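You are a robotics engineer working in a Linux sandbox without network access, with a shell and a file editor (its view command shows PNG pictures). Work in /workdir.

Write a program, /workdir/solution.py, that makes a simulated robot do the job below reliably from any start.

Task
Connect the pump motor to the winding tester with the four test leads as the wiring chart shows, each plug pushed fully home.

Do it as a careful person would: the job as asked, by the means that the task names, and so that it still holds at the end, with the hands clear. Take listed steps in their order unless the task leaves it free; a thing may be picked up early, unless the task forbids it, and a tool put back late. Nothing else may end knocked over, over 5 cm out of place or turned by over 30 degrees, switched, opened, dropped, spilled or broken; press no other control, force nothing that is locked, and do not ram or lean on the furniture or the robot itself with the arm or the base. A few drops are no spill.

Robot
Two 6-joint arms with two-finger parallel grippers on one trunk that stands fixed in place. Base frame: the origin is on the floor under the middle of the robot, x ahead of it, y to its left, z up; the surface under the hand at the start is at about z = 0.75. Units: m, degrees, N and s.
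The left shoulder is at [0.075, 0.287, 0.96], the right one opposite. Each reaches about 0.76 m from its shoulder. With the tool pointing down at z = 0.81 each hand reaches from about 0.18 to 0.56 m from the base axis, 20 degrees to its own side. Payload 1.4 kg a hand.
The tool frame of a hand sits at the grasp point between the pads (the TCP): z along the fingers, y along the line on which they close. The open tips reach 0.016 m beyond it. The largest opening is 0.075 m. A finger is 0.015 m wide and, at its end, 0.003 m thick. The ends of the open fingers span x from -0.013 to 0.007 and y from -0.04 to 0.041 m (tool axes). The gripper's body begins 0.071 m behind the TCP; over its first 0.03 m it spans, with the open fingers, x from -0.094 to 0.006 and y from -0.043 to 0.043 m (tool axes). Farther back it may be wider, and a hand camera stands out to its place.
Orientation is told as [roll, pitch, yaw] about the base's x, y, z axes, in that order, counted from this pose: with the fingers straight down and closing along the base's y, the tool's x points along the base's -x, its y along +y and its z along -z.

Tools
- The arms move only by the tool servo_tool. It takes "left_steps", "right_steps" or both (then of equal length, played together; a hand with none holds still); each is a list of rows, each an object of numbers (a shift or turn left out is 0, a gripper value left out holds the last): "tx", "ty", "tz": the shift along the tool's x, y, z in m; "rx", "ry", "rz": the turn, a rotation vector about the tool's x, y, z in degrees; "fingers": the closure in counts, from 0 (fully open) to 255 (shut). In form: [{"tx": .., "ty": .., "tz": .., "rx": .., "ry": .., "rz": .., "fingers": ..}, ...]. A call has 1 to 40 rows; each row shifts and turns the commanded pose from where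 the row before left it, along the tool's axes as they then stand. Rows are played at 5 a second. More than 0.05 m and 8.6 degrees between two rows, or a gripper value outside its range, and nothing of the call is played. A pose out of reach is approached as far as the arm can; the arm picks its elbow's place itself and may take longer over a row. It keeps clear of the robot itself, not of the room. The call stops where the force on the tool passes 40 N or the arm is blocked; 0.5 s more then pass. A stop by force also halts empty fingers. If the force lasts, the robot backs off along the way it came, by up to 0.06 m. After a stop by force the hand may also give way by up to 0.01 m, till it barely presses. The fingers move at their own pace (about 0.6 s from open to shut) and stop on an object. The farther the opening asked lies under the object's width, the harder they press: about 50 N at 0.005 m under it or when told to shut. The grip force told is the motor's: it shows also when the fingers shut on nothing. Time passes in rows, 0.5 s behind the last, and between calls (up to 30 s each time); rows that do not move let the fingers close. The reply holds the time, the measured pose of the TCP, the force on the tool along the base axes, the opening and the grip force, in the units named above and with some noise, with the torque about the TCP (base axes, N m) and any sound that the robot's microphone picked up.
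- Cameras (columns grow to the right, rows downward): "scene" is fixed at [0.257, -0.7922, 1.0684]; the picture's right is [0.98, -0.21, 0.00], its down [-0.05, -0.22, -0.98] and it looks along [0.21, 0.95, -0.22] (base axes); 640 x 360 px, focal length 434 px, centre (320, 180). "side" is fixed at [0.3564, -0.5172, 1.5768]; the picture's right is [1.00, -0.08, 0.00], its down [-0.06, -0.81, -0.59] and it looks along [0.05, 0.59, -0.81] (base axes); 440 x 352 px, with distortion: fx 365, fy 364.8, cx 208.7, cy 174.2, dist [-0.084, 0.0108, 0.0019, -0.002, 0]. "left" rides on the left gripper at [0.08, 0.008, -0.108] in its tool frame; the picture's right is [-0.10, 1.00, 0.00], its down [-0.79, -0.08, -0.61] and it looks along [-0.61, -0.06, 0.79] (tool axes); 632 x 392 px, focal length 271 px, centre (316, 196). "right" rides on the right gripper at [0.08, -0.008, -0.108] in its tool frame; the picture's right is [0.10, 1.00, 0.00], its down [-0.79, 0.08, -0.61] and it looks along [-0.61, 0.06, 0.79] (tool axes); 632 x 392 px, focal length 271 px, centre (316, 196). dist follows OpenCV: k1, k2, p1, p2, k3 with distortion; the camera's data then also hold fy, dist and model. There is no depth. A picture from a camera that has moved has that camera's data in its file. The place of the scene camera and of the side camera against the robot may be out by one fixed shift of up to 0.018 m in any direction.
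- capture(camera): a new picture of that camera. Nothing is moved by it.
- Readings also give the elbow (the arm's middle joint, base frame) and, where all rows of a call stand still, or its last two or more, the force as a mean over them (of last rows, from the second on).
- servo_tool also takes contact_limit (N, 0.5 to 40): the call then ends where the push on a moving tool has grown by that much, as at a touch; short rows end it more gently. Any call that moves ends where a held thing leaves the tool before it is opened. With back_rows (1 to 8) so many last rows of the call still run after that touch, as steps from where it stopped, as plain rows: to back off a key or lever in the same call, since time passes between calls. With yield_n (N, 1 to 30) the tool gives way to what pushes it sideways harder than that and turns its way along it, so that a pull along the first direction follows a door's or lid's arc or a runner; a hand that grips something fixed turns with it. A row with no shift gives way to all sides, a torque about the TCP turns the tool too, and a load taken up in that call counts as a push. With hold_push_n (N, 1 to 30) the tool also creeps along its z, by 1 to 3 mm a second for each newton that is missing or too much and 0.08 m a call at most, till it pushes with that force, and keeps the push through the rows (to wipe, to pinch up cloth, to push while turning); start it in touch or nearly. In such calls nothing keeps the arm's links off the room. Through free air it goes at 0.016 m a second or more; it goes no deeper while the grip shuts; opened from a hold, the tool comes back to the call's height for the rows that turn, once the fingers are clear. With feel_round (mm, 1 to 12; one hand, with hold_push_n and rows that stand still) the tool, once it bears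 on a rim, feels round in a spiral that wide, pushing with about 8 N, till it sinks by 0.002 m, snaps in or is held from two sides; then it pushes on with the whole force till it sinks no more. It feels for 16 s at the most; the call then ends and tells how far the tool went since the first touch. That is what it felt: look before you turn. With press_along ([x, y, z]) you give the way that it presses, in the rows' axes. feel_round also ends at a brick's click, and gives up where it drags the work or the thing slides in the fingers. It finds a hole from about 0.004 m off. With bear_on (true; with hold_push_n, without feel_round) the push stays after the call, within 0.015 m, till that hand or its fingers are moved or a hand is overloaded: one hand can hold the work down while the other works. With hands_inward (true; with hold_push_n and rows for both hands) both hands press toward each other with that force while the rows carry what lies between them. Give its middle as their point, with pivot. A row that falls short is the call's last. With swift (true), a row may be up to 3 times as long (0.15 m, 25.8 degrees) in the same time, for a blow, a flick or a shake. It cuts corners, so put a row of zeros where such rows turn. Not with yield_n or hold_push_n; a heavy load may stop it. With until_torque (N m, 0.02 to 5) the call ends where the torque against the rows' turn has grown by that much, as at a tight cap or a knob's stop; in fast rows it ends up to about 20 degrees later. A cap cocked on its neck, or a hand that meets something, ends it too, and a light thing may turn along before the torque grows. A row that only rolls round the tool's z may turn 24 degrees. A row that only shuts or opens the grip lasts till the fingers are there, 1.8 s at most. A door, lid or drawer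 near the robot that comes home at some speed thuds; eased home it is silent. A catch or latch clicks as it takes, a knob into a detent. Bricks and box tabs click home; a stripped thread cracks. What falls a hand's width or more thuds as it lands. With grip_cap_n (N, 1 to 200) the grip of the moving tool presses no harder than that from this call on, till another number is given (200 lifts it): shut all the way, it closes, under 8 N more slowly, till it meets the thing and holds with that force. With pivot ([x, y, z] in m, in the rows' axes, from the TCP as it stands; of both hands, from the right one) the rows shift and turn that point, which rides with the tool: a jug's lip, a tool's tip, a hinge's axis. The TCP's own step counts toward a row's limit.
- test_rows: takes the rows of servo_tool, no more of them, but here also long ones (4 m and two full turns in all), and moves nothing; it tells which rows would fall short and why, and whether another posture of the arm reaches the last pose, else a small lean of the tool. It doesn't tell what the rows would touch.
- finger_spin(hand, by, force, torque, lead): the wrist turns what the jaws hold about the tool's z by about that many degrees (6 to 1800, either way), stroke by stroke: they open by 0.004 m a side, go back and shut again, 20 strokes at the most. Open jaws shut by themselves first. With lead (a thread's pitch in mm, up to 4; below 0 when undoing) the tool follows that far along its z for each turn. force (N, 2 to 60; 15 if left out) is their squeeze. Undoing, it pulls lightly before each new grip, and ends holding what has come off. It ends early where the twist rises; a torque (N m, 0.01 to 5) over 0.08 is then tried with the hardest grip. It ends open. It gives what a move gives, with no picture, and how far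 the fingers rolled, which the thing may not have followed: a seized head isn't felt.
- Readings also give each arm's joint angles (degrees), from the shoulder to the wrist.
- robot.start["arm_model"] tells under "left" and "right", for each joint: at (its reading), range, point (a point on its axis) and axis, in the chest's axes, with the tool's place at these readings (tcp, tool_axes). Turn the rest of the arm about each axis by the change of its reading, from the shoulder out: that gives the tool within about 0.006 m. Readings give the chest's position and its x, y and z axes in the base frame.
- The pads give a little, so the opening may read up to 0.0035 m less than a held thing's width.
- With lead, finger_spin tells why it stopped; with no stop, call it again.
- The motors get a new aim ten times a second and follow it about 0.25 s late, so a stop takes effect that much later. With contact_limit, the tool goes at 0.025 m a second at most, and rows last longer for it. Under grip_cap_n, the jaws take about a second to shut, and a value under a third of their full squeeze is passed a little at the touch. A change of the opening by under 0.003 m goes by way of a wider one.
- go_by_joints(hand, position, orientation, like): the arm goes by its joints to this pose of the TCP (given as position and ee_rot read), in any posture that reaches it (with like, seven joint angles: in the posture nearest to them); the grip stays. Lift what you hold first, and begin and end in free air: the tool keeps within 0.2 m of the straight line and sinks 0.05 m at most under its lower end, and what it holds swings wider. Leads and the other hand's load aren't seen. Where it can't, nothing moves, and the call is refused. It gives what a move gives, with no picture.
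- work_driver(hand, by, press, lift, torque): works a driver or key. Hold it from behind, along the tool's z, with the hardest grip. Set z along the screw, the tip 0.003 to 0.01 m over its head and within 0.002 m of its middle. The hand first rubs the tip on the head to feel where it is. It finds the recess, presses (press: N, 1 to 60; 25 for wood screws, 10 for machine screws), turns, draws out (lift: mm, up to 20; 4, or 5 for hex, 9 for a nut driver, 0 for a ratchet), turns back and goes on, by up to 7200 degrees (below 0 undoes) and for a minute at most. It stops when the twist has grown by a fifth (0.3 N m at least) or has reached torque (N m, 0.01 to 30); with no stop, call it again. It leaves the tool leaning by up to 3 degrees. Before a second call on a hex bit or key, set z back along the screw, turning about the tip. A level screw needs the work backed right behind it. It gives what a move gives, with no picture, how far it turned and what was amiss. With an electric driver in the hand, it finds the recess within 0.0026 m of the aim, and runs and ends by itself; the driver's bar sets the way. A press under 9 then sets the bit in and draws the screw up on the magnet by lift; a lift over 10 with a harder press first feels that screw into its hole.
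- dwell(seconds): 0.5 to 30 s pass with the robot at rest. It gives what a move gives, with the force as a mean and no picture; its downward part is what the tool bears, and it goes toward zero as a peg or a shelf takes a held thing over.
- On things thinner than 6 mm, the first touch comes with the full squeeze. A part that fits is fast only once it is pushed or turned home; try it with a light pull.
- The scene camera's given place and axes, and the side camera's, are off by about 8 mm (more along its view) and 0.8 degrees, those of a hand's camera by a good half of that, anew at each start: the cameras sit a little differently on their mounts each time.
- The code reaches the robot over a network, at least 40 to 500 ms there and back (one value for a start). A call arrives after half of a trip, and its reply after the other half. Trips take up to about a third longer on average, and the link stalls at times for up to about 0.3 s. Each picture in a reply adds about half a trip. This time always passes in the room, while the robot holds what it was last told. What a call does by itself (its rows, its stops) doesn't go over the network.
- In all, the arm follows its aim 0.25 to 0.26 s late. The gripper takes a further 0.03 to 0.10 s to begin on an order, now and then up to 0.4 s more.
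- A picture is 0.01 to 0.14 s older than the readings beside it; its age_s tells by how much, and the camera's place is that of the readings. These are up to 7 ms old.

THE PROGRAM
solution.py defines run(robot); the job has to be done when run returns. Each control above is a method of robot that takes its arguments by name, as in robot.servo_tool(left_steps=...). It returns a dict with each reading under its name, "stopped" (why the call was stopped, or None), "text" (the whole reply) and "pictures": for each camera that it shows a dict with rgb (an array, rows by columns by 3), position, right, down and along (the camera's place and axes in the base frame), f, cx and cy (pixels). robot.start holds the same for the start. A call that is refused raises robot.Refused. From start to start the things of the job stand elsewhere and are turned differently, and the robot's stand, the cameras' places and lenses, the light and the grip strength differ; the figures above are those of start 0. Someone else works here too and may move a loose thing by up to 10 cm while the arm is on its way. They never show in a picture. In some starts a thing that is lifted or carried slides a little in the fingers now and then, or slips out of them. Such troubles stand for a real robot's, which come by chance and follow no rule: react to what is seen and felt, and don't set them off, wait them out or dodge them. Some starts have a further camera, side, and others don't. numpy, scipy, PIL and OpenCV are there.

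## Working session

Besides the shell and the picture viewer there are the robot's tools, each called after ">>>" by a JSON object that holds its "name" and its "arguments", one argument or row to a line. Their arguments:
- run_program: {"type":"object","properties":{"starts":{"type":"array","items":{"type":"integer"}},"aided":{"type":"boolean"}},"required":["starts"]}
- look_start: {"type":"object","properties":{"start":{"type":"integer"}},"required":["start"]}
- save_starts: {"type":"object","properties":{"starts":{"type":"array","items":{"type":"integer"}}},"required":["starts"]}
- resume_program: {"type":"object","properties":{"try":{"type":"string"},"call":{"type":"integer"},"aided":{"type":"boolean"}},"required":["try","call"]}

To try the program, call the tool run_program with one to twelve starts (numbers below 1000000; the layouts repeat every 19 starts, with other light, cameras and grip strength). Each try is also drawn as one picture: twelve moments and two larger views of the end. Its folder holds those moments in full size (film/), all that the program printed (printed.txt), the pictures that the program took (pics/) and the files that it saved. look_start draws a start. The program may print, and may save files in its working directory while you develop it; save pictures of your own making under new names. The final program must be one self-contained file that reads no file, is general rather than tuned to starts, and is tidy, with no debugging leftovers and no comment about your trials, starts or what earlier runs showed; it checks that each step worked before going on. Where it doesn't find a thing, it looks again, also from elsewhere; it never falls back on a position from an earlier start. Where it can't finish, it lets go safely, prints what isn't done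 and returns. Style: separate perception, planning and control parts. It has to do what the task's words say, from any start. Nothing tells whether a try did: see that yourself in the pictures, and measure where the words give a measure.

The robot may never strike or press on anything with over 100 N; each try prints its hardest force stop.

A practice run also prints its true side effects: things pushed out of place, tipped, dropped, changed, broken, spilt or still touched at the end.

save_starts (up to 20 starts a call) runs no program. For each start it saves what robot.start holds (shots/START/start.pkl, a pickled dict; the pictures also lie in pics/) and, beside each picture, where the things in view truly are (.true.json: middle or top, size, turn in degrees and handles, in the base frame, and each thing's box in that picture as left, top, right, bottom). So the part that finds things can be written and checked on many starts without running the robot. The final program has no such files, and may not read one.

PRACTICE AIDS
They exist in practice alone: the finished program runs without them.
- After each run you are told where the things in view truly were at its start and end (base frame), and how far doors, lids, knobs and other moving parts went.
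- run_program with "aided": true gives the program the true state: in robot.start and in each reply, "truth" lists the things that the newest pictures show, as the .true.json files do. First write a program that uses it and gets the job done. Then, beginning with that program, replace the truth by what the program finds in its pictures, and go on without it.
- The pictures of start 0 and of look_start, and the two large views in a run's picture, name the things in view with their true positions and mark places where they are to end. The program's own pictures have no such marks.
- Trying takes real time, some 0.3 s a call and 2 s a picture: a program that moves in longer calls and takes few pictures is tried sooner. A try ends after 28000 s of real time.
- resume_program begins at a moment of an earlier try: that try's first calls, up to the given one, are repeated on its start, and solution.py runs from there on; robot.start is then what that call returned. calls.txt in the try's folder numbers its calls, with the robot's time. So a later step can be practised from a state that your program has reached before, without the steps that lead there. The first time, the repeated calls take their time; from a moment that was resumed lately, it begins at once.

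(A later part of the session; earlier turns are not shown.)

>>> {"name": "run_program", "arguments": {
  "starts": [0,26],
  "aided": true
}}

```text
start 0: the program ran to its end; ended at 159 s after 101 calls; force stops 0; side effects: none; picture: runs/007_start0/film.png
truly, at the start (base frame, m): red test lead middle [0.283, 0.211, 0.749]; red test plug middle [0.314, 0.049, 0.757], turned -162.0 degrees; red test plug middle [0.355, 0.062, 0.756], turned -162.0 degrees; blue test lead middle [0.351, -0.291, 0.753]; blue test plug middle [0.309, -0.131, 0.756], turned 7.0 degrees; blue test plug middle [0.353, -0.126, 0.756], turned 7.0 degrees; yellow test lead middle [0.437, 0.253, 0.753]; yellow test plug middle [0.417, 0.088, 0.756], turned -179.0 degrees; yellow test plug middle [0.461, 0.089, 0.756], turned -179.0 degrees; green test lead middle [0.402, -0.188, 0.753]; green test plug middle [0.404, -0.021, 0.756], turned -30.0 degrees; green test plug middle [0.442, -0.043, 0.756], turned -30.0 degrees
truly, at the end (base frame, m): red test lead middle [0.283, 0.211, 0.749]; red test plug middle [0.316, 0.049, 0.756], turned -160.0 degrees; red test plug middle [0.355, 0.062, 0.756], turned -162.0 degrees; blue test lead middle [0.351, -0.291, 0.753]; blue test plug middle [0.309, -0.131, 0.756], turned 7.0 degrees; blue test plug middle [0.353, -0.126, 0.756], turned 7.0 degrees; yellow test lead middle [0.551, 0.036, 0.823]; yellow test plug middle [0.552, 0.14, 0.808], turned 92.0 degrees; yellow test plug middle [0.559, -0.12, 0.816], turned 32.0 degrees; green test lead middle [0.402, -0.188, 0.753]; green test plug middle [0.404, -0.021, 0.756], turned -30.0 degrees; green test plug middle [0.442, -0.043, 0.756], turned -30.0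 degrees

start 26: the program ran to its end; ended at 43 s after 31 calls; force stops 1, the hardest at 40 N; side effects: wt yellow lead b is still touched; picture: runs/007_start26/film.png
truly, at the start (base frame, m): red test lead middle [0.329, 0.217, 0.752]; red test plug middle [0.315, 0.053, 0.756], turned -177.0 degrees; red test plug middle [0.359, 0.055, 0.756], turned -177.0 degrees; blue test lead middle [0.376, -0.286, 0.753]; blue test plug middle [0.323, -0.13, 0.756], turned 11.0 degrees; blue test plug middle [0.366, -0.121, 0.756], turned 11.0 degrees; yellow test lead middle [0.425, 0.322, 0.753]; yellow test plug middle [0.39, 0.16, 0.756], turned 175.0 degrees; yellow test plug middle [0.433, 0.156, 0.756], turned 175.0 degrees; green test lead middle [0.466, -0.114, 0.753]; green test plug middle [0.44, 0.034, 0.756], turned 25.0 degrees; green test plug middle [0.48, 0.052, 0.756], turned 25.0 degrees
truly, at the end (base frame, m): red test lead middle [0.329, 0.217, 0.752]; red test plug middle [0.315, 0.053, 0.756], turned -177.0 degrees; red test plug middle [0.359, 0.055, 0.756], turned -177.0 degrees; blue test lead middle [0.376, -0.286, 0.753]; blue test plug middle [0.323, -0.13, 0.756], turned 11.0 degrees; blue test plug middle [0.366, -0.121, 0.756], turned 11.0 degrees; yellow test lead middle [0.535, 0.255, 0.804]; yellow test plug middle [0.376, 0.16, 0.756], turned 154.0 degrees; yellow test plug middle [0.555, 0.14, 0.835], turned 91.0 degrees; green test lead middle [0.466, -0.114, 0.753]; green test plug middle [0.44, 0.034, 0.756], turned 25.0 degrees; green test plug middle [0.48, 0.052, 0.756], turned 25.0 degrees; wiring chart middle [0.833, 0.008, 0.883], turned -88.0 degrees
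```

```bash
cd /workdir; cut -c1-420 runs/007_start0/trace.txt | sed -n '30,200p'
```

```text
[14]   capture left []
[14] plate left motor 0.8119 0.9012
[14] plate left tester 0.7477 0.9097
[15]   capture right []
[15] plate right motor 0.9049 0.96
[15] plate right tester 0.9263 0.9661
[15] survey {'motor': array([ 0.552 ,  0.1897,  0.7977, -0.0207]), 'tester': array([ 0.5542, -0.1105,  0.804 , -0.0224])} {'left': array([ 1.4008, -0.1209,  0.4926, -1.8857,  0.7691, -1.0992,  0.    ,  0.7879,  0.6912,  5.0667, 11.4215,  5.    , -0.0008, -0.0005,  0.0074, -0.0048, -0.0054,  0.0042, -0.0013, -0.0015,  0.004 ]), 'right': array([-1.1129, -0.2495,  0.3429,  1.659 ,  0.3442, -0.958 ,  0.    ,  1.0561,  0.
[16]   servo ['right'] 1  t 22.1 [([0.323, -0.1194, 0.9665], [-1.7, -0.4, -0.2], 0.0749)]  
[17]   capture left []
[18]   capture right []
[18] loose blue [ 0.3015 -0.1258  0.7567] 95.4506 1.597
[18] loose blue [ 0.3448 -0.1213  0.7568] 95.6003 1.5959
[18] loose green [ 0.4404 -0.0424  0.7568] 60.1177 1.5942
[18] loose red [0.3553 0.047  0.7567] -73.3685 1.5916
[18] loose green [ 0.4033 -0.0194  0.7571] 59.9903 1.5899
[18] loose yellow [0.4588 0.0714 0.7565] -90.3865 1.5871
[18] loose red [0.3136 0.0341 0.7565] -73.4017 1.5845
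[18] loose yellow [0.4152 0.0713 0.7564] -89.6428 1.5722
[18] option yellow motor left [0.4588 0.0714 0.7565] 1.4715 (np.float64(0.0), np.float64(-1.186506417678811))
[18] option yellow motor left [0.4152 0.0713 0.7564] 0.0625 (np.float64(0.0), np.float64(-1.186506417678811))
[19]   servo ['right'] 8  t 26.1 [([0.2988, -0.3353, 0.9943], [2.0, -0.2, 0.7], 0.0749)]  
[20]   servo ['left'] 13  t 29.5 [([0.4194, 0.1031, 0.7986], [-1.6, -0.3, 1.0], 0.0304)]  
[21]   capture left []
[21] hover [0.4155 0.0705 0.7567] -90.1787 [ 0.0004 -0.0007  0.    ]
[22]   servo ['left'] 1  t 31.0 [([0.4198, 0.1007, 0.7804], [0.3, -0.2, 0.7], 0.0304)]  
[23]   servo ['left'] 7 {'contact_limit': 4} t 33.0 [([0.4201, 0.1012, 0.7665], [-0.2, 0.4, -0.1], 0.0304)] stopped in row 6 (left hand): the force on the tool changed by as much as was asked; the commanded pose now lies on the row's line, as far along as the tool got ["stopped in row 6 (left hand): the force on the tool changed by as much as was asked; the commanded pose now lies on the row's line, as far along as t
[23] touch True [0.0003 0.0005 0.0025]
[24]   servo ['left'] 1  t 34.0 [([0.4202, 0.1011, 0.7675], [0.8, -0.3, -1.3], 0.0304)]  
[25]   servo ['left'] 1  t 35.2 [([0.4201, 0.1011, 0.768], [-0.6, 0.3, -0.5], 0.0137)]  
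[26]   capture left [('y', (0.418, 0.088, 0.757), -179.0, 90)]
[26] gripped 0.0137 [-0.0004  0.0007  0.0017  0.0251 -0.0019 -0.0005] [[0.9783 0.9966]]
[27]   servo ['left'] 3  t 37.1 [([0.4193, 0.1014, 0.8162], [1.3, 0.7, -1.6], 0.0137)]  
[28]   servo ['left'] 24  t 42.7 [([0.4952, 0.139, 0.8609], [-0.3, -0.1, 0.1], 0.0137)]  
[29]   capture left [('y', (0.461, 0.088, 0.756), 178.0, 90), ('y', (0.504, 0.14, 0.852), 91.0, 1)]
[29] plate left motor 1.0 0.8355
[30]   servo ['left'] 3  t 45.1 [([0.5477, 0.1385, 0.8441], [-2.2, 0.8, 1.0], 0.0137)]  
[31]   servo ['right'] 17  t 49.4 [([0.5376, 0.0332, 0.8849], [-3.5, -4.5, 5.5], 0.0749)]  
[32]   capture left [('y', (0.461, 0.088, 0.756), 177.0, 90), ('y', (0.556, 0.139, 0.836), 90.0, 0)]
[32] plate left motor 1.0 0.7988
[33]   capture right []
[33] plate right motor 1.0 0.9649
[33] anchor right [-0.0008  0.0036  0.0007 -0.0058  0.0119 -0.002 ]
[33] held [ 0.0002 -0.0042 -0.     -0.0005  0.0166 -0.0004] [[0.9616 0.8575] [0.3428 0.9856]] tip [ 0.005  -0.0014  0.0115] [ 0.0028 -0.0176 -0.9998]
[34]   servo ['left'] 1  t 52.1 [([0.5452, 0.1396, 0.836], [0.6, -0.4, 0.3], 0.0137)]  
[35]   servo ['left'] 1  t 53.1 [([0.5432, 0.1383, 0.8342], [-1.7, 1.7, 1.0], 0.0137)]  
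[36]   servo ['left'] 1  t 54.1 [([0.5436, 0.1396, 0.8357], [0.5, 0.4, -1.4], 0.0137)]  
[37]   servo ['left'] 1  t 55.1 [([0.5421, 0.1394, 0.8356], [-1.0, 0.5, -1.4], 0.0137)]  
[38]   capture left [('y', (0.453, 0.089, 0.756), 175.0, 90), ('y', (0.551, 0.141, 0.827), 90.0, 1)]
[38] plate left motor 1.0 0.5986
[39]   capture right []
[39] plate right motor 1.0 0.9558
[39] anchor right [-0.001   0.0035  0.0011 -0.0033  0.0091 -0.0028]
[39] held [ 0.0002 -0.0001  0.      0.0026  0.0122  0.0066] [[0.9847 0.8504] [0.3723 0.9793]] tip [-0.0007 -0.      0.0029] [ 0.0012 -0.0106 -0.9999]
[40]   servo ['left'] 1  t 57.9 [([0.5427, 0.1392, 0.8362], [-1.4, 0.5, -1.1], 0.0137)]  
[41]   servo ['left'] 3 {'hold_push_n': 20, 'feel_round': 4, 'press_along': [0.870378165971883, -0.023365044591501984, 0.49182916026874496]} t 63.5 [([0.5438, 0.1396, 0.8134], [-4.1, 1.6, 4.6], 0.0137)] stopped in row 3 (left hand): it sank and bears again, or is held from two sides; the commanded pose is now the measured one ['the left tool went since the first touch: [-0.0002, 0.0003, -0.007]', 'heard: snap', 'stop
[41] pushed [ 0.0004  0.0007 -0.0225]
[42]   capture left [('y', (0.453, 0.089, 0.756), 174.0, 90), ('y', (0.552, 0.14, 0.808), 92.0, 1)]
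[42] plate left motor 1.0 None
[43]   capture right []
[43] plate right motor 1.0 0.9424
[43] anchor right [ 0.0007  0.0028  0.0024 -0.0024  0.008  -0.0068]
[43] seated [-0.0003  0.0005  0.0005] [ 0.0096 -0.02   -0.9998] [[0.9338 0.6626] [0.3763 0.9919]]
[44]   servo ['left'] 1  t 67.4 [([0.5439, 0.1393, 0.8138], [0.1, 0.5, -0.8], 0.0258)]  
[45]   servo ['left'] 2  t 68.6 [([0.5124, 0.1392, 0.8092], [2.2, -1.1, -1.8], 0.0258)]  
[46]   servo ['left'] 6  t 70.6 [([0.4454, 0.1405, 0.9087], [1.0, 0.3, -2.0], 0.0258)]  
[47]   servo ['right'] 17  t 74.8 [([0.2991, -0.336, 0.9936], [2.3, -0.2, 1.0], 0.0749)]  
[48]   capture scene []
[49]   servo ['left', 'right'] 8  t 77.7 [([0.3168, 0.1377, 0.9667], [1.0, -0.8, -0.6], 0.0749), ([0.3227, -0.117, 0.9682], [-2.1, -2.1, -0.2], 0.0749)]  
[50]   capture left []
[51]   capture right []
[51] loose blue [ 0.3029 -0.128   0.7571] 95.3734 1.6
[51] loose blue [ 0.3464 -0.124   0.7568] 95.4003 1.6
[51] loose green [ 0.4045 -0.0187  0.7566] 59.162 1.5951
[51] loose green [ 0.4421 -0.0409  0.7568] 58.9208 1.5944
[51] loose yellow [0.4497 0.0713 0.7565] -96.1384 1.5867
[51] loose red [0.3558 0.0474 0.7565] -73.1332 1.5702
[51] loose red [0.3141 0.0347 0.7567] -73.4108 1.5699
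[51] loose yellow [0.5489 0.311  0.7576] 66.8725 0.7188
[51] option yellow tester left [0.4497 0.0713 0.7565] 0.389 (np.float64(0.0), np.float64(-1.3724263714970006))
[52]   servo ['right'] 8  t 81.6 [([0.3009, -0.3376, 0.9946], [1.7, 0.1, 0.3], 0.0749)]  
[53]   servo ['left'] 13  t 85.0 [([0.4551, 0.1029, 0.8008], [-0.5, -0.2, 0.8], 0.03)]  
[54]   capture left []
[54] hover [0.4509 0.0694 0.7565] -96.9855 [ 0.0015 -0.0019  0.    ]
[55]   servo ['left'] 1  t 86.6 [([0.4572, 0.1019, 0.7822], [-1.5, 0.6, 0.9], 0.03)]  
[56]   servo ['left'] 1  t 87.6 [([0.4563, 0.1008, 0.7824], [-0.1, 0.4, -0.6], 0.03)]  
[57]   servo ['left'] 7 {'contact_limit': 4} t 89.7 [([0.4548, 0.0996, 0.7663], [1.0, 1.1, -0.2], 0.03)] stopped in row 7 (left hand): the force on the tool changed by as much as was asked; the commanded pose now lies on the row's line, as far along as the tool got ["stopped in row 7 (left hand): the force on the tool changed by as much as was asked; the commanded pose now lies on the row's line, as far along as the 
[57] touch True [-0.0014 -0.0013 -0.0001]
[58]   servo ['left'] 1  t 90.7 [([0.455, 0.0999, 0.7675], [0.7, 0.2, -0.3], 0.03)]  
[59]   servo ['left'] 1  t 91.9 [([0.4559, 0.1005, 0.7679], [0.1, -0.2, 0.1], 0.0141)]  
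[60]   capture left [('y', (0.454, 0.088, 0.757), -177.0, 90)]
[60] gripped 0.0141 [-0.0004  0.0008  0.0005  0.0259  0.0023 -0.0143] [[0.9832 0.9875]]
[61]   servo ['left'] 3  t 93.9 [([0.4545, 0.1006, 0.8177], [-1.0, 0.0, -1.8], 0.0141)]  
[62]   servo ['left'] 24  t 100.2 [([0.5053, -0.1188, 0.8693], [0.7, -0.6, -1.3], 0.0141)]  
[63]   capture left [('y', (0.514, -0.12, 0.858), 27.0, 1)]
[63] plate left tester 1.0 0.1023
[64]   servo ['left'] 3  t 102.6 [([0.5573, -0.1196, 0.8476], [-3.9, 4.8, 0.2], 0.0141)]  
[65]   servo ['right'] 13  t 106.7 [([0.5448, -0.2252, 0.8821], [-3.8, 1.5, 0.3], 0.0749)]  
[66]   capture left [('y', (0.552, 0.14, 0.808), 92.0, 0), ('y', (0.567, -0.119, 0.837), 28.0, 0)]
[66] plate left tester 1.0 -0.2836
[67]   capture right []
[67] plate right tester 1.0 0.9467
[67] anchor right [-0.002  -0.0003 -0.0012 -0.011  -0.0016  0.0024]
[67] held [ 0.0004 -0.0058  0.0003 -0.0133 -0.0031  0.0144] [[0.9836 0.8094] [0.2371 0.9787]] tip [ 0.0075 -0.0004  0.0093] [-0.0088  0.0021 -1.    ]
[68]   servo ['left'] 1  t 109.7 [([0.5504, -0.12, 0.8409], [2.7, -2.1, 0.3], 0.0141)]  
[69]   servo ['left'] 1  t 110.8 [([0.5491, -0.119, 0.8403], [2.4, -2.9, -0.1], 0.0141)]  
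[70]   servo ['left'] 1  t 111.8 [([0.5493, -0.1187, 0.8404], [-1.1, 0.3, -0.9], 0.0141)]  
[71]   servo ['left'] 1  t 112.8 [([0.5493, -0.1194, 0.8419], [-0.8, 1.4, -0.3], 0.0141)]  
[72]   capture left [('y', (0.56, -0.119, 0.831), 27.0, 0)]
[72] plate left tester 1.0 -0.0969
[73]   capture right []
[73] plate right tester 1.0 0.9333
[73] anchor right [-0.0015 -0.0004 -0.001  -0.0095 -0.0022  0.001 ]
[73] held [ 0.0001 -0.0002 -0.     -0.004   0.0139 -0.0028] [[0.9921 0.8415] [0.2656 0.9812]] tip [-0.0004 -0.0005  0.0034] [-0.0045 -0.0134 -0.9999]
[74]   servo ['left'] 1  t 115.8 [([0.5486, -0.1197, 0.8411], [-3.2, 4.7, 0.0], 0.0141)]  
[75]   servo ['left'] 1  t 116.9 [([0.5505, -0.1186, 0.8406], [4.3, -3.6, -1.3], 0.0141)]  
[76]   servo ['left'] 1  t 117.9 [([0.5494, -0.12, 0.8407], [-0.3, 0.6, -0.2], 0.0141)]  
[77]   servo ['left'] 1  t 118.9 [([0.5494, -0.1195, 0.8424], [0.6, -1.3, -0.2], 0.0141)]  
[78]   servo ['left'] 3 {'hold_push_n': 20, 'feel_round': 4, 'press_along': [0.8808021140208144, -0.01342101625808906, 0.47329431885356965]} t 127.5 [([0.5491, -0.1196, 0.8245], [-3.0, 2.3, 2.6], 0.0141)] stopped in row 3 (left hand): it sank and bears again, or is held from two sides; the commanded pose is now the measured one ['the left tool went since the first touch: [-0.0011, -0.0001, -0.0073]', 'heard: snap', '
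[78] pushed [-0.0009  0.0003 -0.0178]
[79]   capture left [('y', (0.558, -0.12, 0.816), 31.0, 4)]
[79] plate left tester 1.0 None
[80]   capture right []
[80] plate right tester 1.0 0.919
[80] anchor right [-0.0013 -0.0005 -0.0009 -0.0077 -0.0032  0.0016]
[80] seated [-0.0008  0.0009  0.0027] [ 0.0601 -0.0125 -0.9981] [[0.9602 0.5801] [0.2644 0.9746]]
[81]   servo ['left'] 1  t 130.4 [([0.5484, -0.1201, 0.8219], [-2.0, 1.7, 0.4], 0.0258)]  
[82]   servo ['left'] 2  t 131.6 [([0.5176, -0.1193, 0.8198], [2.4, -2.7, -1.7], 0.0258)]  
[83]   servo ['left'] 6  t 133.6 [([0.4548, -0.1204, 0.9121], [0.6, 0.3, -0.1], 0.0258)]  
[84]   servo ['right'] 11  t 136.6 [([0.2978, -0.3343, 0.9953], [-0.6, -0.5, -1.0], 0.0749)]  
[85]   capture scene [('y', (0.559, -0.12, 0.816), 32.0, 1)]
[86]   servo ['left', 'right'] 10  t 140.1 [([0.3165, 0.137, 0.9693], [1.4, -0.8, 0.0], 0.0749), ([0.3193, -0.121, 0.9695], [0.7, 0.5, 0.5], 0.0749)]  
[87]   capture left []
[88]   capture right []
[88] loose blue [ 0.3052 -0.126   0.7569] 95.8961 1.597
[88] loose red [0.3152 0.0348 0.7567] -73.774 1.59
[88] loose green [ 0.4067 -0.0201  0.7567] 59.8129 1.5894
[88] loose blue [ 0.3483 -0.1217  0.7566] 96.1992 1.5885
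[88] loose green [ 0.4437 -0.0427  0.7568] 60.195 1.5817
[88] loose red [0.3571 0.0481 0.7568] -73.2628 1.5727
[88] option red motor right [0.3152 0.0348 0.7567] 1.3793 (np.float64(0.24868244747584525), np.float64(3.983900466714451))
[88] option red motor left [0.3571 0.0481 0.7568] 2.6131 (np.float64(0.0), np.float64(-1.0160995332855491))
[88] option red motor right [0.3571 0.0481 0.7568] 1.889 (np.float64(0.24869741550268545), np.float64(3.983900466714451))
[89]   servo ['left'] 7  t 143.8 [([0.2854, 0.3394, 0.9993], [-1.2, 1.1, 0.2], 0.0749)]  
[90]   servo ['right'] 15  t 147.7 [([0.3004, 0.0685, 0.7995], [-1.1, -4.4, 0.7], 0.03)]  
[91]   capture right []
[91] hover [0.3157 0.034  0.7575] -72.8539 [ 0.0001 -0.0009  0.    ]
[92]   servo ['right'] 1  t 149.3 [([0.301, 0.0651, 0.7814], [0.5, 2.8, -0.6], 0.03)]  
[93]   servo ['right'] 1  t 150.3 [([0.3031, 0.0674, 0.7836], [-1.3, -2.1, 0.5], 0.03)]  
[94]   servo ['right'] 1  t 151.4 [([0.3013, 0.0651, 0.7795], [0.6, 3.0, -0.7], 0.03)]  
[95]   servo ['right'] 1  t 152.4 [([0.3026, 0.0673, 0.7835], [-1.0, -3.8, -0.1], 0.03)]  
[96]   servo ['right'] 7 {'contact_limit': 4} t 153.8 [([0.3024, 0.0667, 0.7781], [-0.1, -0.4, -0.7], 0.03)] stopped in row 3 (right hand): the force on the tool changed by as much as was asked; the commanded pose now lies on the row's line, as far along as the tool got ["stopped in row 3 (right hand): the force on the tool changed by as much as was asked; the commanded pose now lies on the row's line, as far along a
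[96] touch True [0.0009 0.0003 0.0124]
[97]   servo ['right'] 1  t 154.8 [([0.3034, 0.0682, 0.7797], [-1.4, -2.2, 0.3], 0.03)]  
[98]   servo ['right'] 1  t 156.2 [([0.3036, 0.0669, 0.7833], [-0.1, -0.3, 0.0], 0.0)]  
[99]   capture right [('r', (0.316, 0.049, 0.756), -160.0, 90)]
[99] gripped 0.0 [-0.     -0.0004  0.0012  0.0003 -0.0614  0.0177] [[0.4851 0.9873]]
[100]   servo ['right'] 1  t 157.9 [([0.3034, 0.0668, 0.7832], [-1.0, -1.5, 1.1], 0.03)]  
[101]   servo ['right'] 3  t 159.3 [([0.3037, 0.0666, 0.8292], [1.1, 1.0, -0.1], 0.03)]  
[101] SETBACK the grip is not on the plug
```

View /workdir/runs/007_start0/film.png

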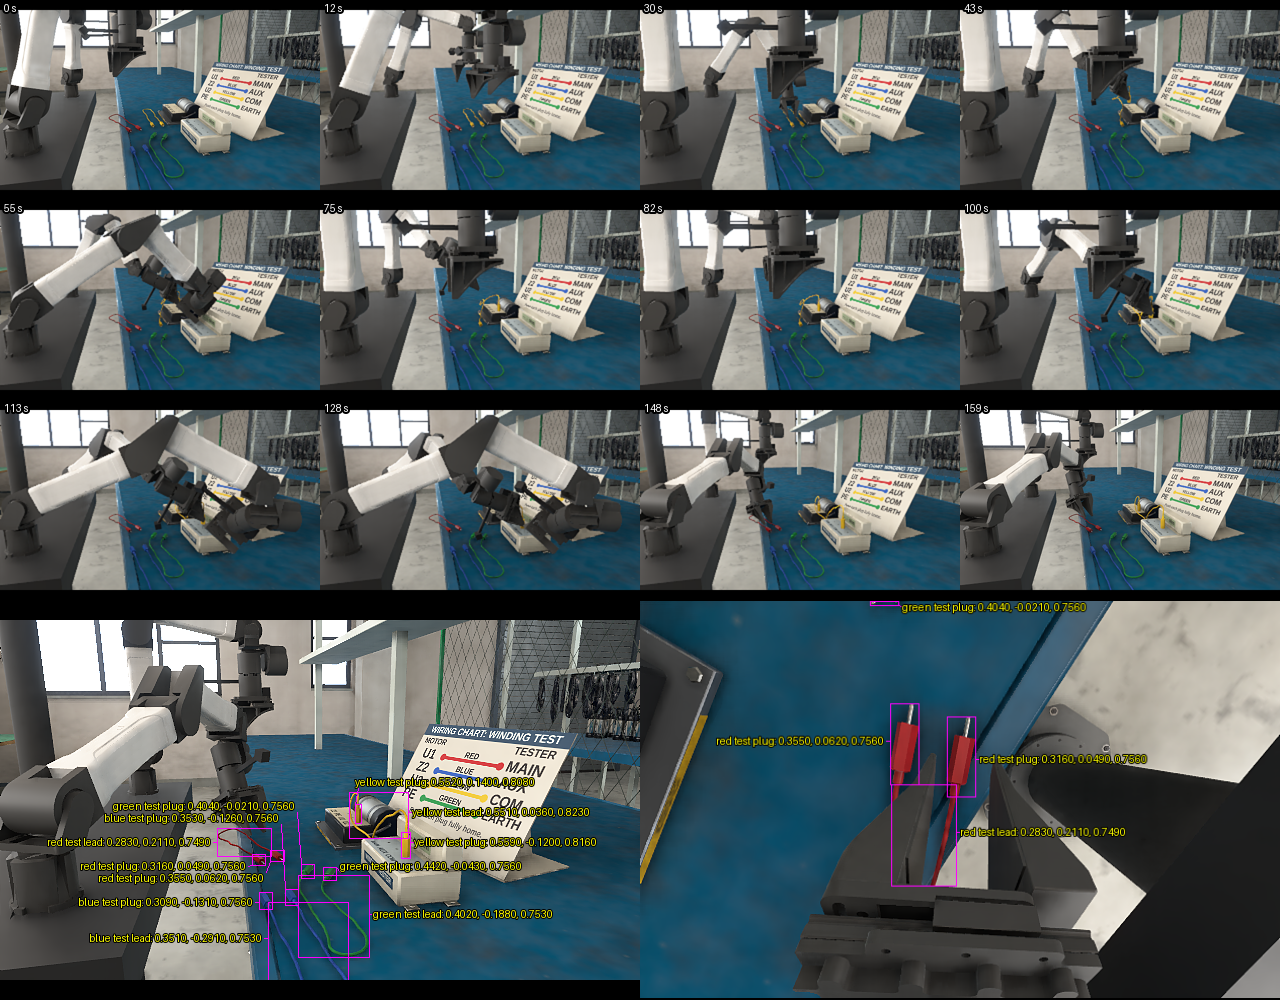

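```bash
cd /workdir && ls && cat build.sh && wc -l parts/*.py e3.py && cat parts/geo.py parts/facts.py
```

```text
base.py
build.sh
e1.py
e2.py
e3.py
exp_base.py
fake.py
ink.pkl
kin.py
lab.py
mk.py
mkink.py
mont.py
obs.pkl
parts
pics
runs
shots
solution.py
start0
t1.py
t10.py
t11.py
t12.py
t13.py
t14.py
t15.py
t16.py
t17.py
t18.py
t19.py
t2.py
t20.py
t21.py
t3.py
t4.py
t5.py
t6.py
t7.py
t8.py
t9.py
tm.pkl
tm2.py
tmpl.py
tr.py
viz
#!/bin/sh
# usage: build.sh main-part...
cd /workdir; cat parts/geo.py parts/facts.py parts/ink.py parts/picture.py parts/panel.py parts/plugs.py parts/calib.py parts/plan.py parts/arms.py parts/job.py "$@" > solution.py
  112 parts/arms.py
   85 parts/calib.py
   49 parts/debug.py
   45 parts/facts.py
  173 parts/geo.py
   15 parts/ink.py
  170 parts/job.py
  132 parts/panel.py
   87 parts/picture.py
  208 parts/plan.py
  118 parts/plugs.py
   29 e3.py
 1223 total
import base64
import itertools
import zlib

import cv2
import numpy as np
from scipy import ndimage
from scipy.optimize import least_squares
from scipy.spatial.transform import Rotation

# ======================================================================================
# Geometry
# ======================================================================================

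X, Y, Z = np.eye(3)
HANDS = ("left", "right")
SIDE = {"left": 1, "right": -1}
OTHER = {"left": "right", "right": "left"}


def unit(v):
    v = np.asarray(v, float)
    return v / np.linalg.norm(v, axis=-1, keepdims=True)


def turn(axis, degrees):
    """Rotation matrices about an axis; both arguments broadcast."""
    vec = np.asarray(axis, float) * np.radians(np.asarray(degrees, float))[..., None]
    return Rotation.from_rotvec(vec.reshape(-1, 3)).as_matrix().reshape(vec.shape + (3,))


def frame(rot, pos):
    """Homogeneous transforms from rotations and positions; both broadcast."""
    rot, pos = np.asarray(rot, float), np.asarray(pos, float)
    out = np.zeros(np.broadcast_shapes(rot.shape[:-2], pos.shape[:-1]) + (4, 4))
    out[..., :3, :3], out[..., :3, 3], out[..., 3, 3] = rot, pos, 1.0
    return out


def twist(v):
    """The transform of a shift (m) and a rotation vector (rad), six numbers in all."""
    v = np.asarray(v, float)
    return frame(Rotation.from_rotvec(v[..., 3:]).as_matrix(), v[..., :3])


def untwist(pose):
    return np.concatenate([pose[..., :3, 3], Rotation.from_matrix(pose[..., :3, :3]).as_rotvec()], -1)


def inverse(pose):
    rot = np.swapaxes(pose[..., :3, :3], -1, -2)
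    return frame(rot, -np.einsum("...ij,...j->...i", rot, pose[..., :3, 3]))


def apply(pose, points):
    return np.asarray(points, float) @ np.swapaxes(pose[..., :3, :3], -1, -2) + (
        pose[:3, 3] if pose.ndim == 2 else pose[..., None, :3, 3])


def shifted(pose, shift):
    return frame(pose[..., :3, :3], pose[..., :3, 3] + shift)


def heading(degrees):
    a = np.radians(degrees)
    return np.stack([np.cos(a), np.sin(a), np.zeros_like(a)], -1)


def azimuth(v):
    return np.degrees(np.arctan2(v[..., 1], v[..., 0]))


def wrap(degrees):
    return (degrees + 180.0) % 360.0 - 180.0


def angle_between(a, b):
    return np.degrees(np.arccos(np.clip(np.sum(unit(a) * unit(b), -1), -1, 1)))


def hand_rotation(toward, tilt, lean=0.0):
    """Fingers down with the camera on the side `toward` (an azimuth), then the fingers
    tilted that way by `tilt` and leant sideways about that direction by `lean`."""
    return turn(Z, toward) @ turn(X, lean) @ turn(Y, -np.asarray(tilt, float)) @ np.diag([1.0, -1, -1])


def box_corners(low, high):
    return np.array(list(itertools.product(*zip(low, high))))


def robust_fit(misses, start, steps, rounds=6):
    """Gauss-Newton on `misses(x)`, which gives the misses and a weight for each."""
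    x = np.array(start, float)
    for _ in range(rounds):
        miss, weight = misses(x)
        slopes = np.array([misses(x + steps * e)[0] - miss for e in np.eye(len(x))])
        x -= steps * np.linalg.solve(slopes * weight @ slopes.T, slopes @ (weight * miss))
    return x


def straight_line(start, goal, step, max_turn=8.0):
    """Evenly spaced poses after `start` up to `goal`."""
    spin = Rotation.from_matrix(start[:3, :3].T @ goal[:3, :3]).as_rotvec()
    shift = goal[:3, 3] - start[:3, 3]
    count = int(np.ceil(max(np.linalg.norm(shift) / step, np.degrees(np.linalg.norm(spin)) / max_turn, 1)))
    share = np.arange(1, count + 1)[:, None] / count
    return frame(start[:3, :3] @ Rotation.from_rotvec(share * spin).as_matrix(), start[:3, 3] + share * shift)


class Kinematics:
    """Forward and closed-form inverse kinematics of one arm; joint angles in degrees."""

    JOINTS = [0, 1, 3, 4, 5, 6]
    STRAIGHT_UP = np.array([0.0, 0, 0, 0, 90, 0])

    def __init__(self, model, chest, side):
        self.side = side
        self.at = np.array(model["at"])[self.JOINTS]
        self.low, self.high = np.array(model["range"])[self.JOINTS].T
        self.points = np.array(model["point"])[self.JOINTS] + chest
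        self.axes = unit(np.array(model["axis"])[self.JOINTS])
        self.tool = frame(Rotation.from_matrix(np.array(model["tool_axes"]).T).as_matrix(),
                          np.array(model["tcp"]) + chest)
        tool, p, _ = self.chain(self.STRAIGHT_UP)
        self.shoulder = np.array([p[0, 0], p[0, 1], p[1, 2]])
        self.shoulder_offset = p[1, 0] - p[0, 0]
        self.upper = p[2, 2] - p[1, 2]
        self.fore = np.linalg.norm(p[3] - p[2])
        self.fore_angle = np.arctan2(p[2, 0] - p[3, 0], p[3, 2] - p[2, 2])
        self.wrist = p[4, 2] - p[3, 2]
        self.wrist_in_tool = np.array([p[5, 0] - tool[0, 3], 0.0, p[4, 2] - tool[2, 3]])

    def chain(self, q):
        """The tool's pose, a point on each joint's axis and these axes."""
        q = np.asarray(q, float)
        pose, points, axes = np.eye(4), [], []
        for i, (point, axis) in enumerate(zip(self.points, self.axes)):
            rot = turn(axis, q[..., i] - self.at[i])
            pose = pose @ frame(rot, point - rot @ point)
            points.append(pose[..., :3, :3] @ point + pose[..., :3, 3])
            axes.append(pose[..., :3, :3] @ axis)
        return pose @ self.tool, np.stack(points, -2), np.stack(axes, -2)

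    def forward(self, q):
        return self.chain(q)[0]

    def levers(self, q):
        """The lever of the hand's weight about each joint."""
        tool, points, axes = self.chain(q)
        return np.sum(axes * np.cross(apply(tool, [[-0.04, 0.0, -0.10]]) - points, -Z), -1)

    def solve(self, pose):
        """Joint angles for tool poses and their least distance from a limit (negative: out of reach)."""
        d = pose[..., :3, :3] @ self.wrist_in_tool + pose[..., :3, 3] - self.shoulder
        yaw = azimuth(d)
        rot = turn(Z, -yaw) @ pose[..., :3, :3]
        sideways = np.degrees(np.arcsin(np.clip(rot[..., 1, 2], -1, 1)))
        pitch = np.arctan2(rot[..., 0, 2], rot[..., 2, 2])
        rest = turn(X, sideways) @ turn(Y, -np.degrees(pitch)) @ rot
        roll = np.degrees(np.arctan2(rest[..., 1, 0], rest[..., 0, 0]))
        out = np.hypot(d[..., 0], d[..., 1]) - self.shoulder_offset - self.wrist * np.sin(pitch)
        up = d[..., 2] - self.wrist * np.cos(pitch)
        cosine = (out ** 2 + up ** 2 - self.upper ** 2 - self.fore ** 2) / (2 * self.upper * self.fore)
        bend = np.arccos(np.clip(cosine, -1, 1))
        lift = np.arctan2(out, up) - np.arctan2(self.fore * np.sin(bend), self.upper + self.fore * np.cos(bend))
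        elbow = bend + self.fore_angle
        q = np.stack([-self.side * yaw, np.degrees(lift), np.degrees(elbow), wrap(np.degrees(pitch - lift - elbow)),
                      90.0 + self.side * sideways, -self.side * roll], -1)
        margin = np.minimum(self.margin(q), np.degrees(bend) - 15.0)
        return q, np.where(np.abs(cosine) <= 1, margin, -90.0)

    def margin(self, q):
        return np.minimum(q - self.low, self.high - q).min(-1)


# ======================================================================================
# The job and the things it is done with
# ======================================================================================

TABLE = 0.75
SOCKETS = {"motor": ("Z2", "PE", "U1", "U2"), "tester": ("MAIN", "AUX", "COM", "EARTH")}
SOCKET_Y = (0.06, 0.02, -0.02, -0.06)
WIRING = {"red": {"motor": "U1", "tester": "MAIN"}, "blue": {"motor": "Z2", "tester": "AUX"},
          "yellow": {"motor": "U2", "tester": "COM"}, "green": {"motor": "PE", "tester": "EARTH"}}
HUES = {"red": (340, 375), "yellow": (36, 62), "green": (115, 168), "blue": (212, 245)}
PLATE_HEIGHT = {"motor": 0.0478, "tester": 0.054}

# A plug's frame lies in the middle of its body's front face, with z along the pin.
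PIN, BODY, RELIEF = 0.015, 0.033, 0.010
LYING = TABLE + 0.0065

# Sections of a finger in the tool's frame: z, back x, front x, thickness.
FINGER = np.array([[0.0165, -0.003, 0.006, 0.003], [0.010, -0.013, 0.006, 0.004], [-0.013, -0.031, 0.006, 0.0065],
                   [-0.050, -0.060, 0.008, 0.022], [-0.071, -0.094, 0.008, 0.022]])
FINGERTIP = np.array([0.0058, 0.0015, 0.016])
FULL_GAP = 0.075


def finger_sections(gap):
    """The corners of both fingers' sections, indexed by finger, section and corner."""
    return np.array([[[[x, side * (gap / 2 + y), z] for x in (back, front) for y in (0, thickness)]
                      for z, back, front, thickness in FINGER] for side in (-1, 1)])


def hand_hulls(gap):
    """Convex pieces of a gripper in the tool's frame."""
    pieces = [finger[part].reshape(-1, 3) for finger in finger_sections(gap) for part in (np.s_[:3], np.s_[2:])]
    return pieces + [box_corners((-0.094, -0.05, -0.10), (0.008, 0.05, -0.062))]


# Boxes (low and high corner) in the frame of each device's plate, and in the base frame.
DEVICE_BOXES = {
    "motor": [((-0.041, -0.09, -0.1), (0.024, 0.09, 0.0)), ((-0.068, -0.112, -0.1), (0.1, 0.112, -0.041)),
              ((0.026, -0.105, -0.1), (0.095, 0.1, 0.03))],
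    "tester": [((-0.046, -0.096, -0.1), (0.068, 0.096, 0.0)), ((-0.04, -0.115, -0.1), (0.06, 0.115, -0.047)),
               ((0.028, -0.096, -0.1), (0.068, 0.096, 0.038))]}
CHART_BOX = ((0.1, -1.0, -0.1), (1.0, 1.0, 0.4))
STAND_BOX = ((-0.3, -0.5, 0.0), (0.165, 0.5, 0.865))
```

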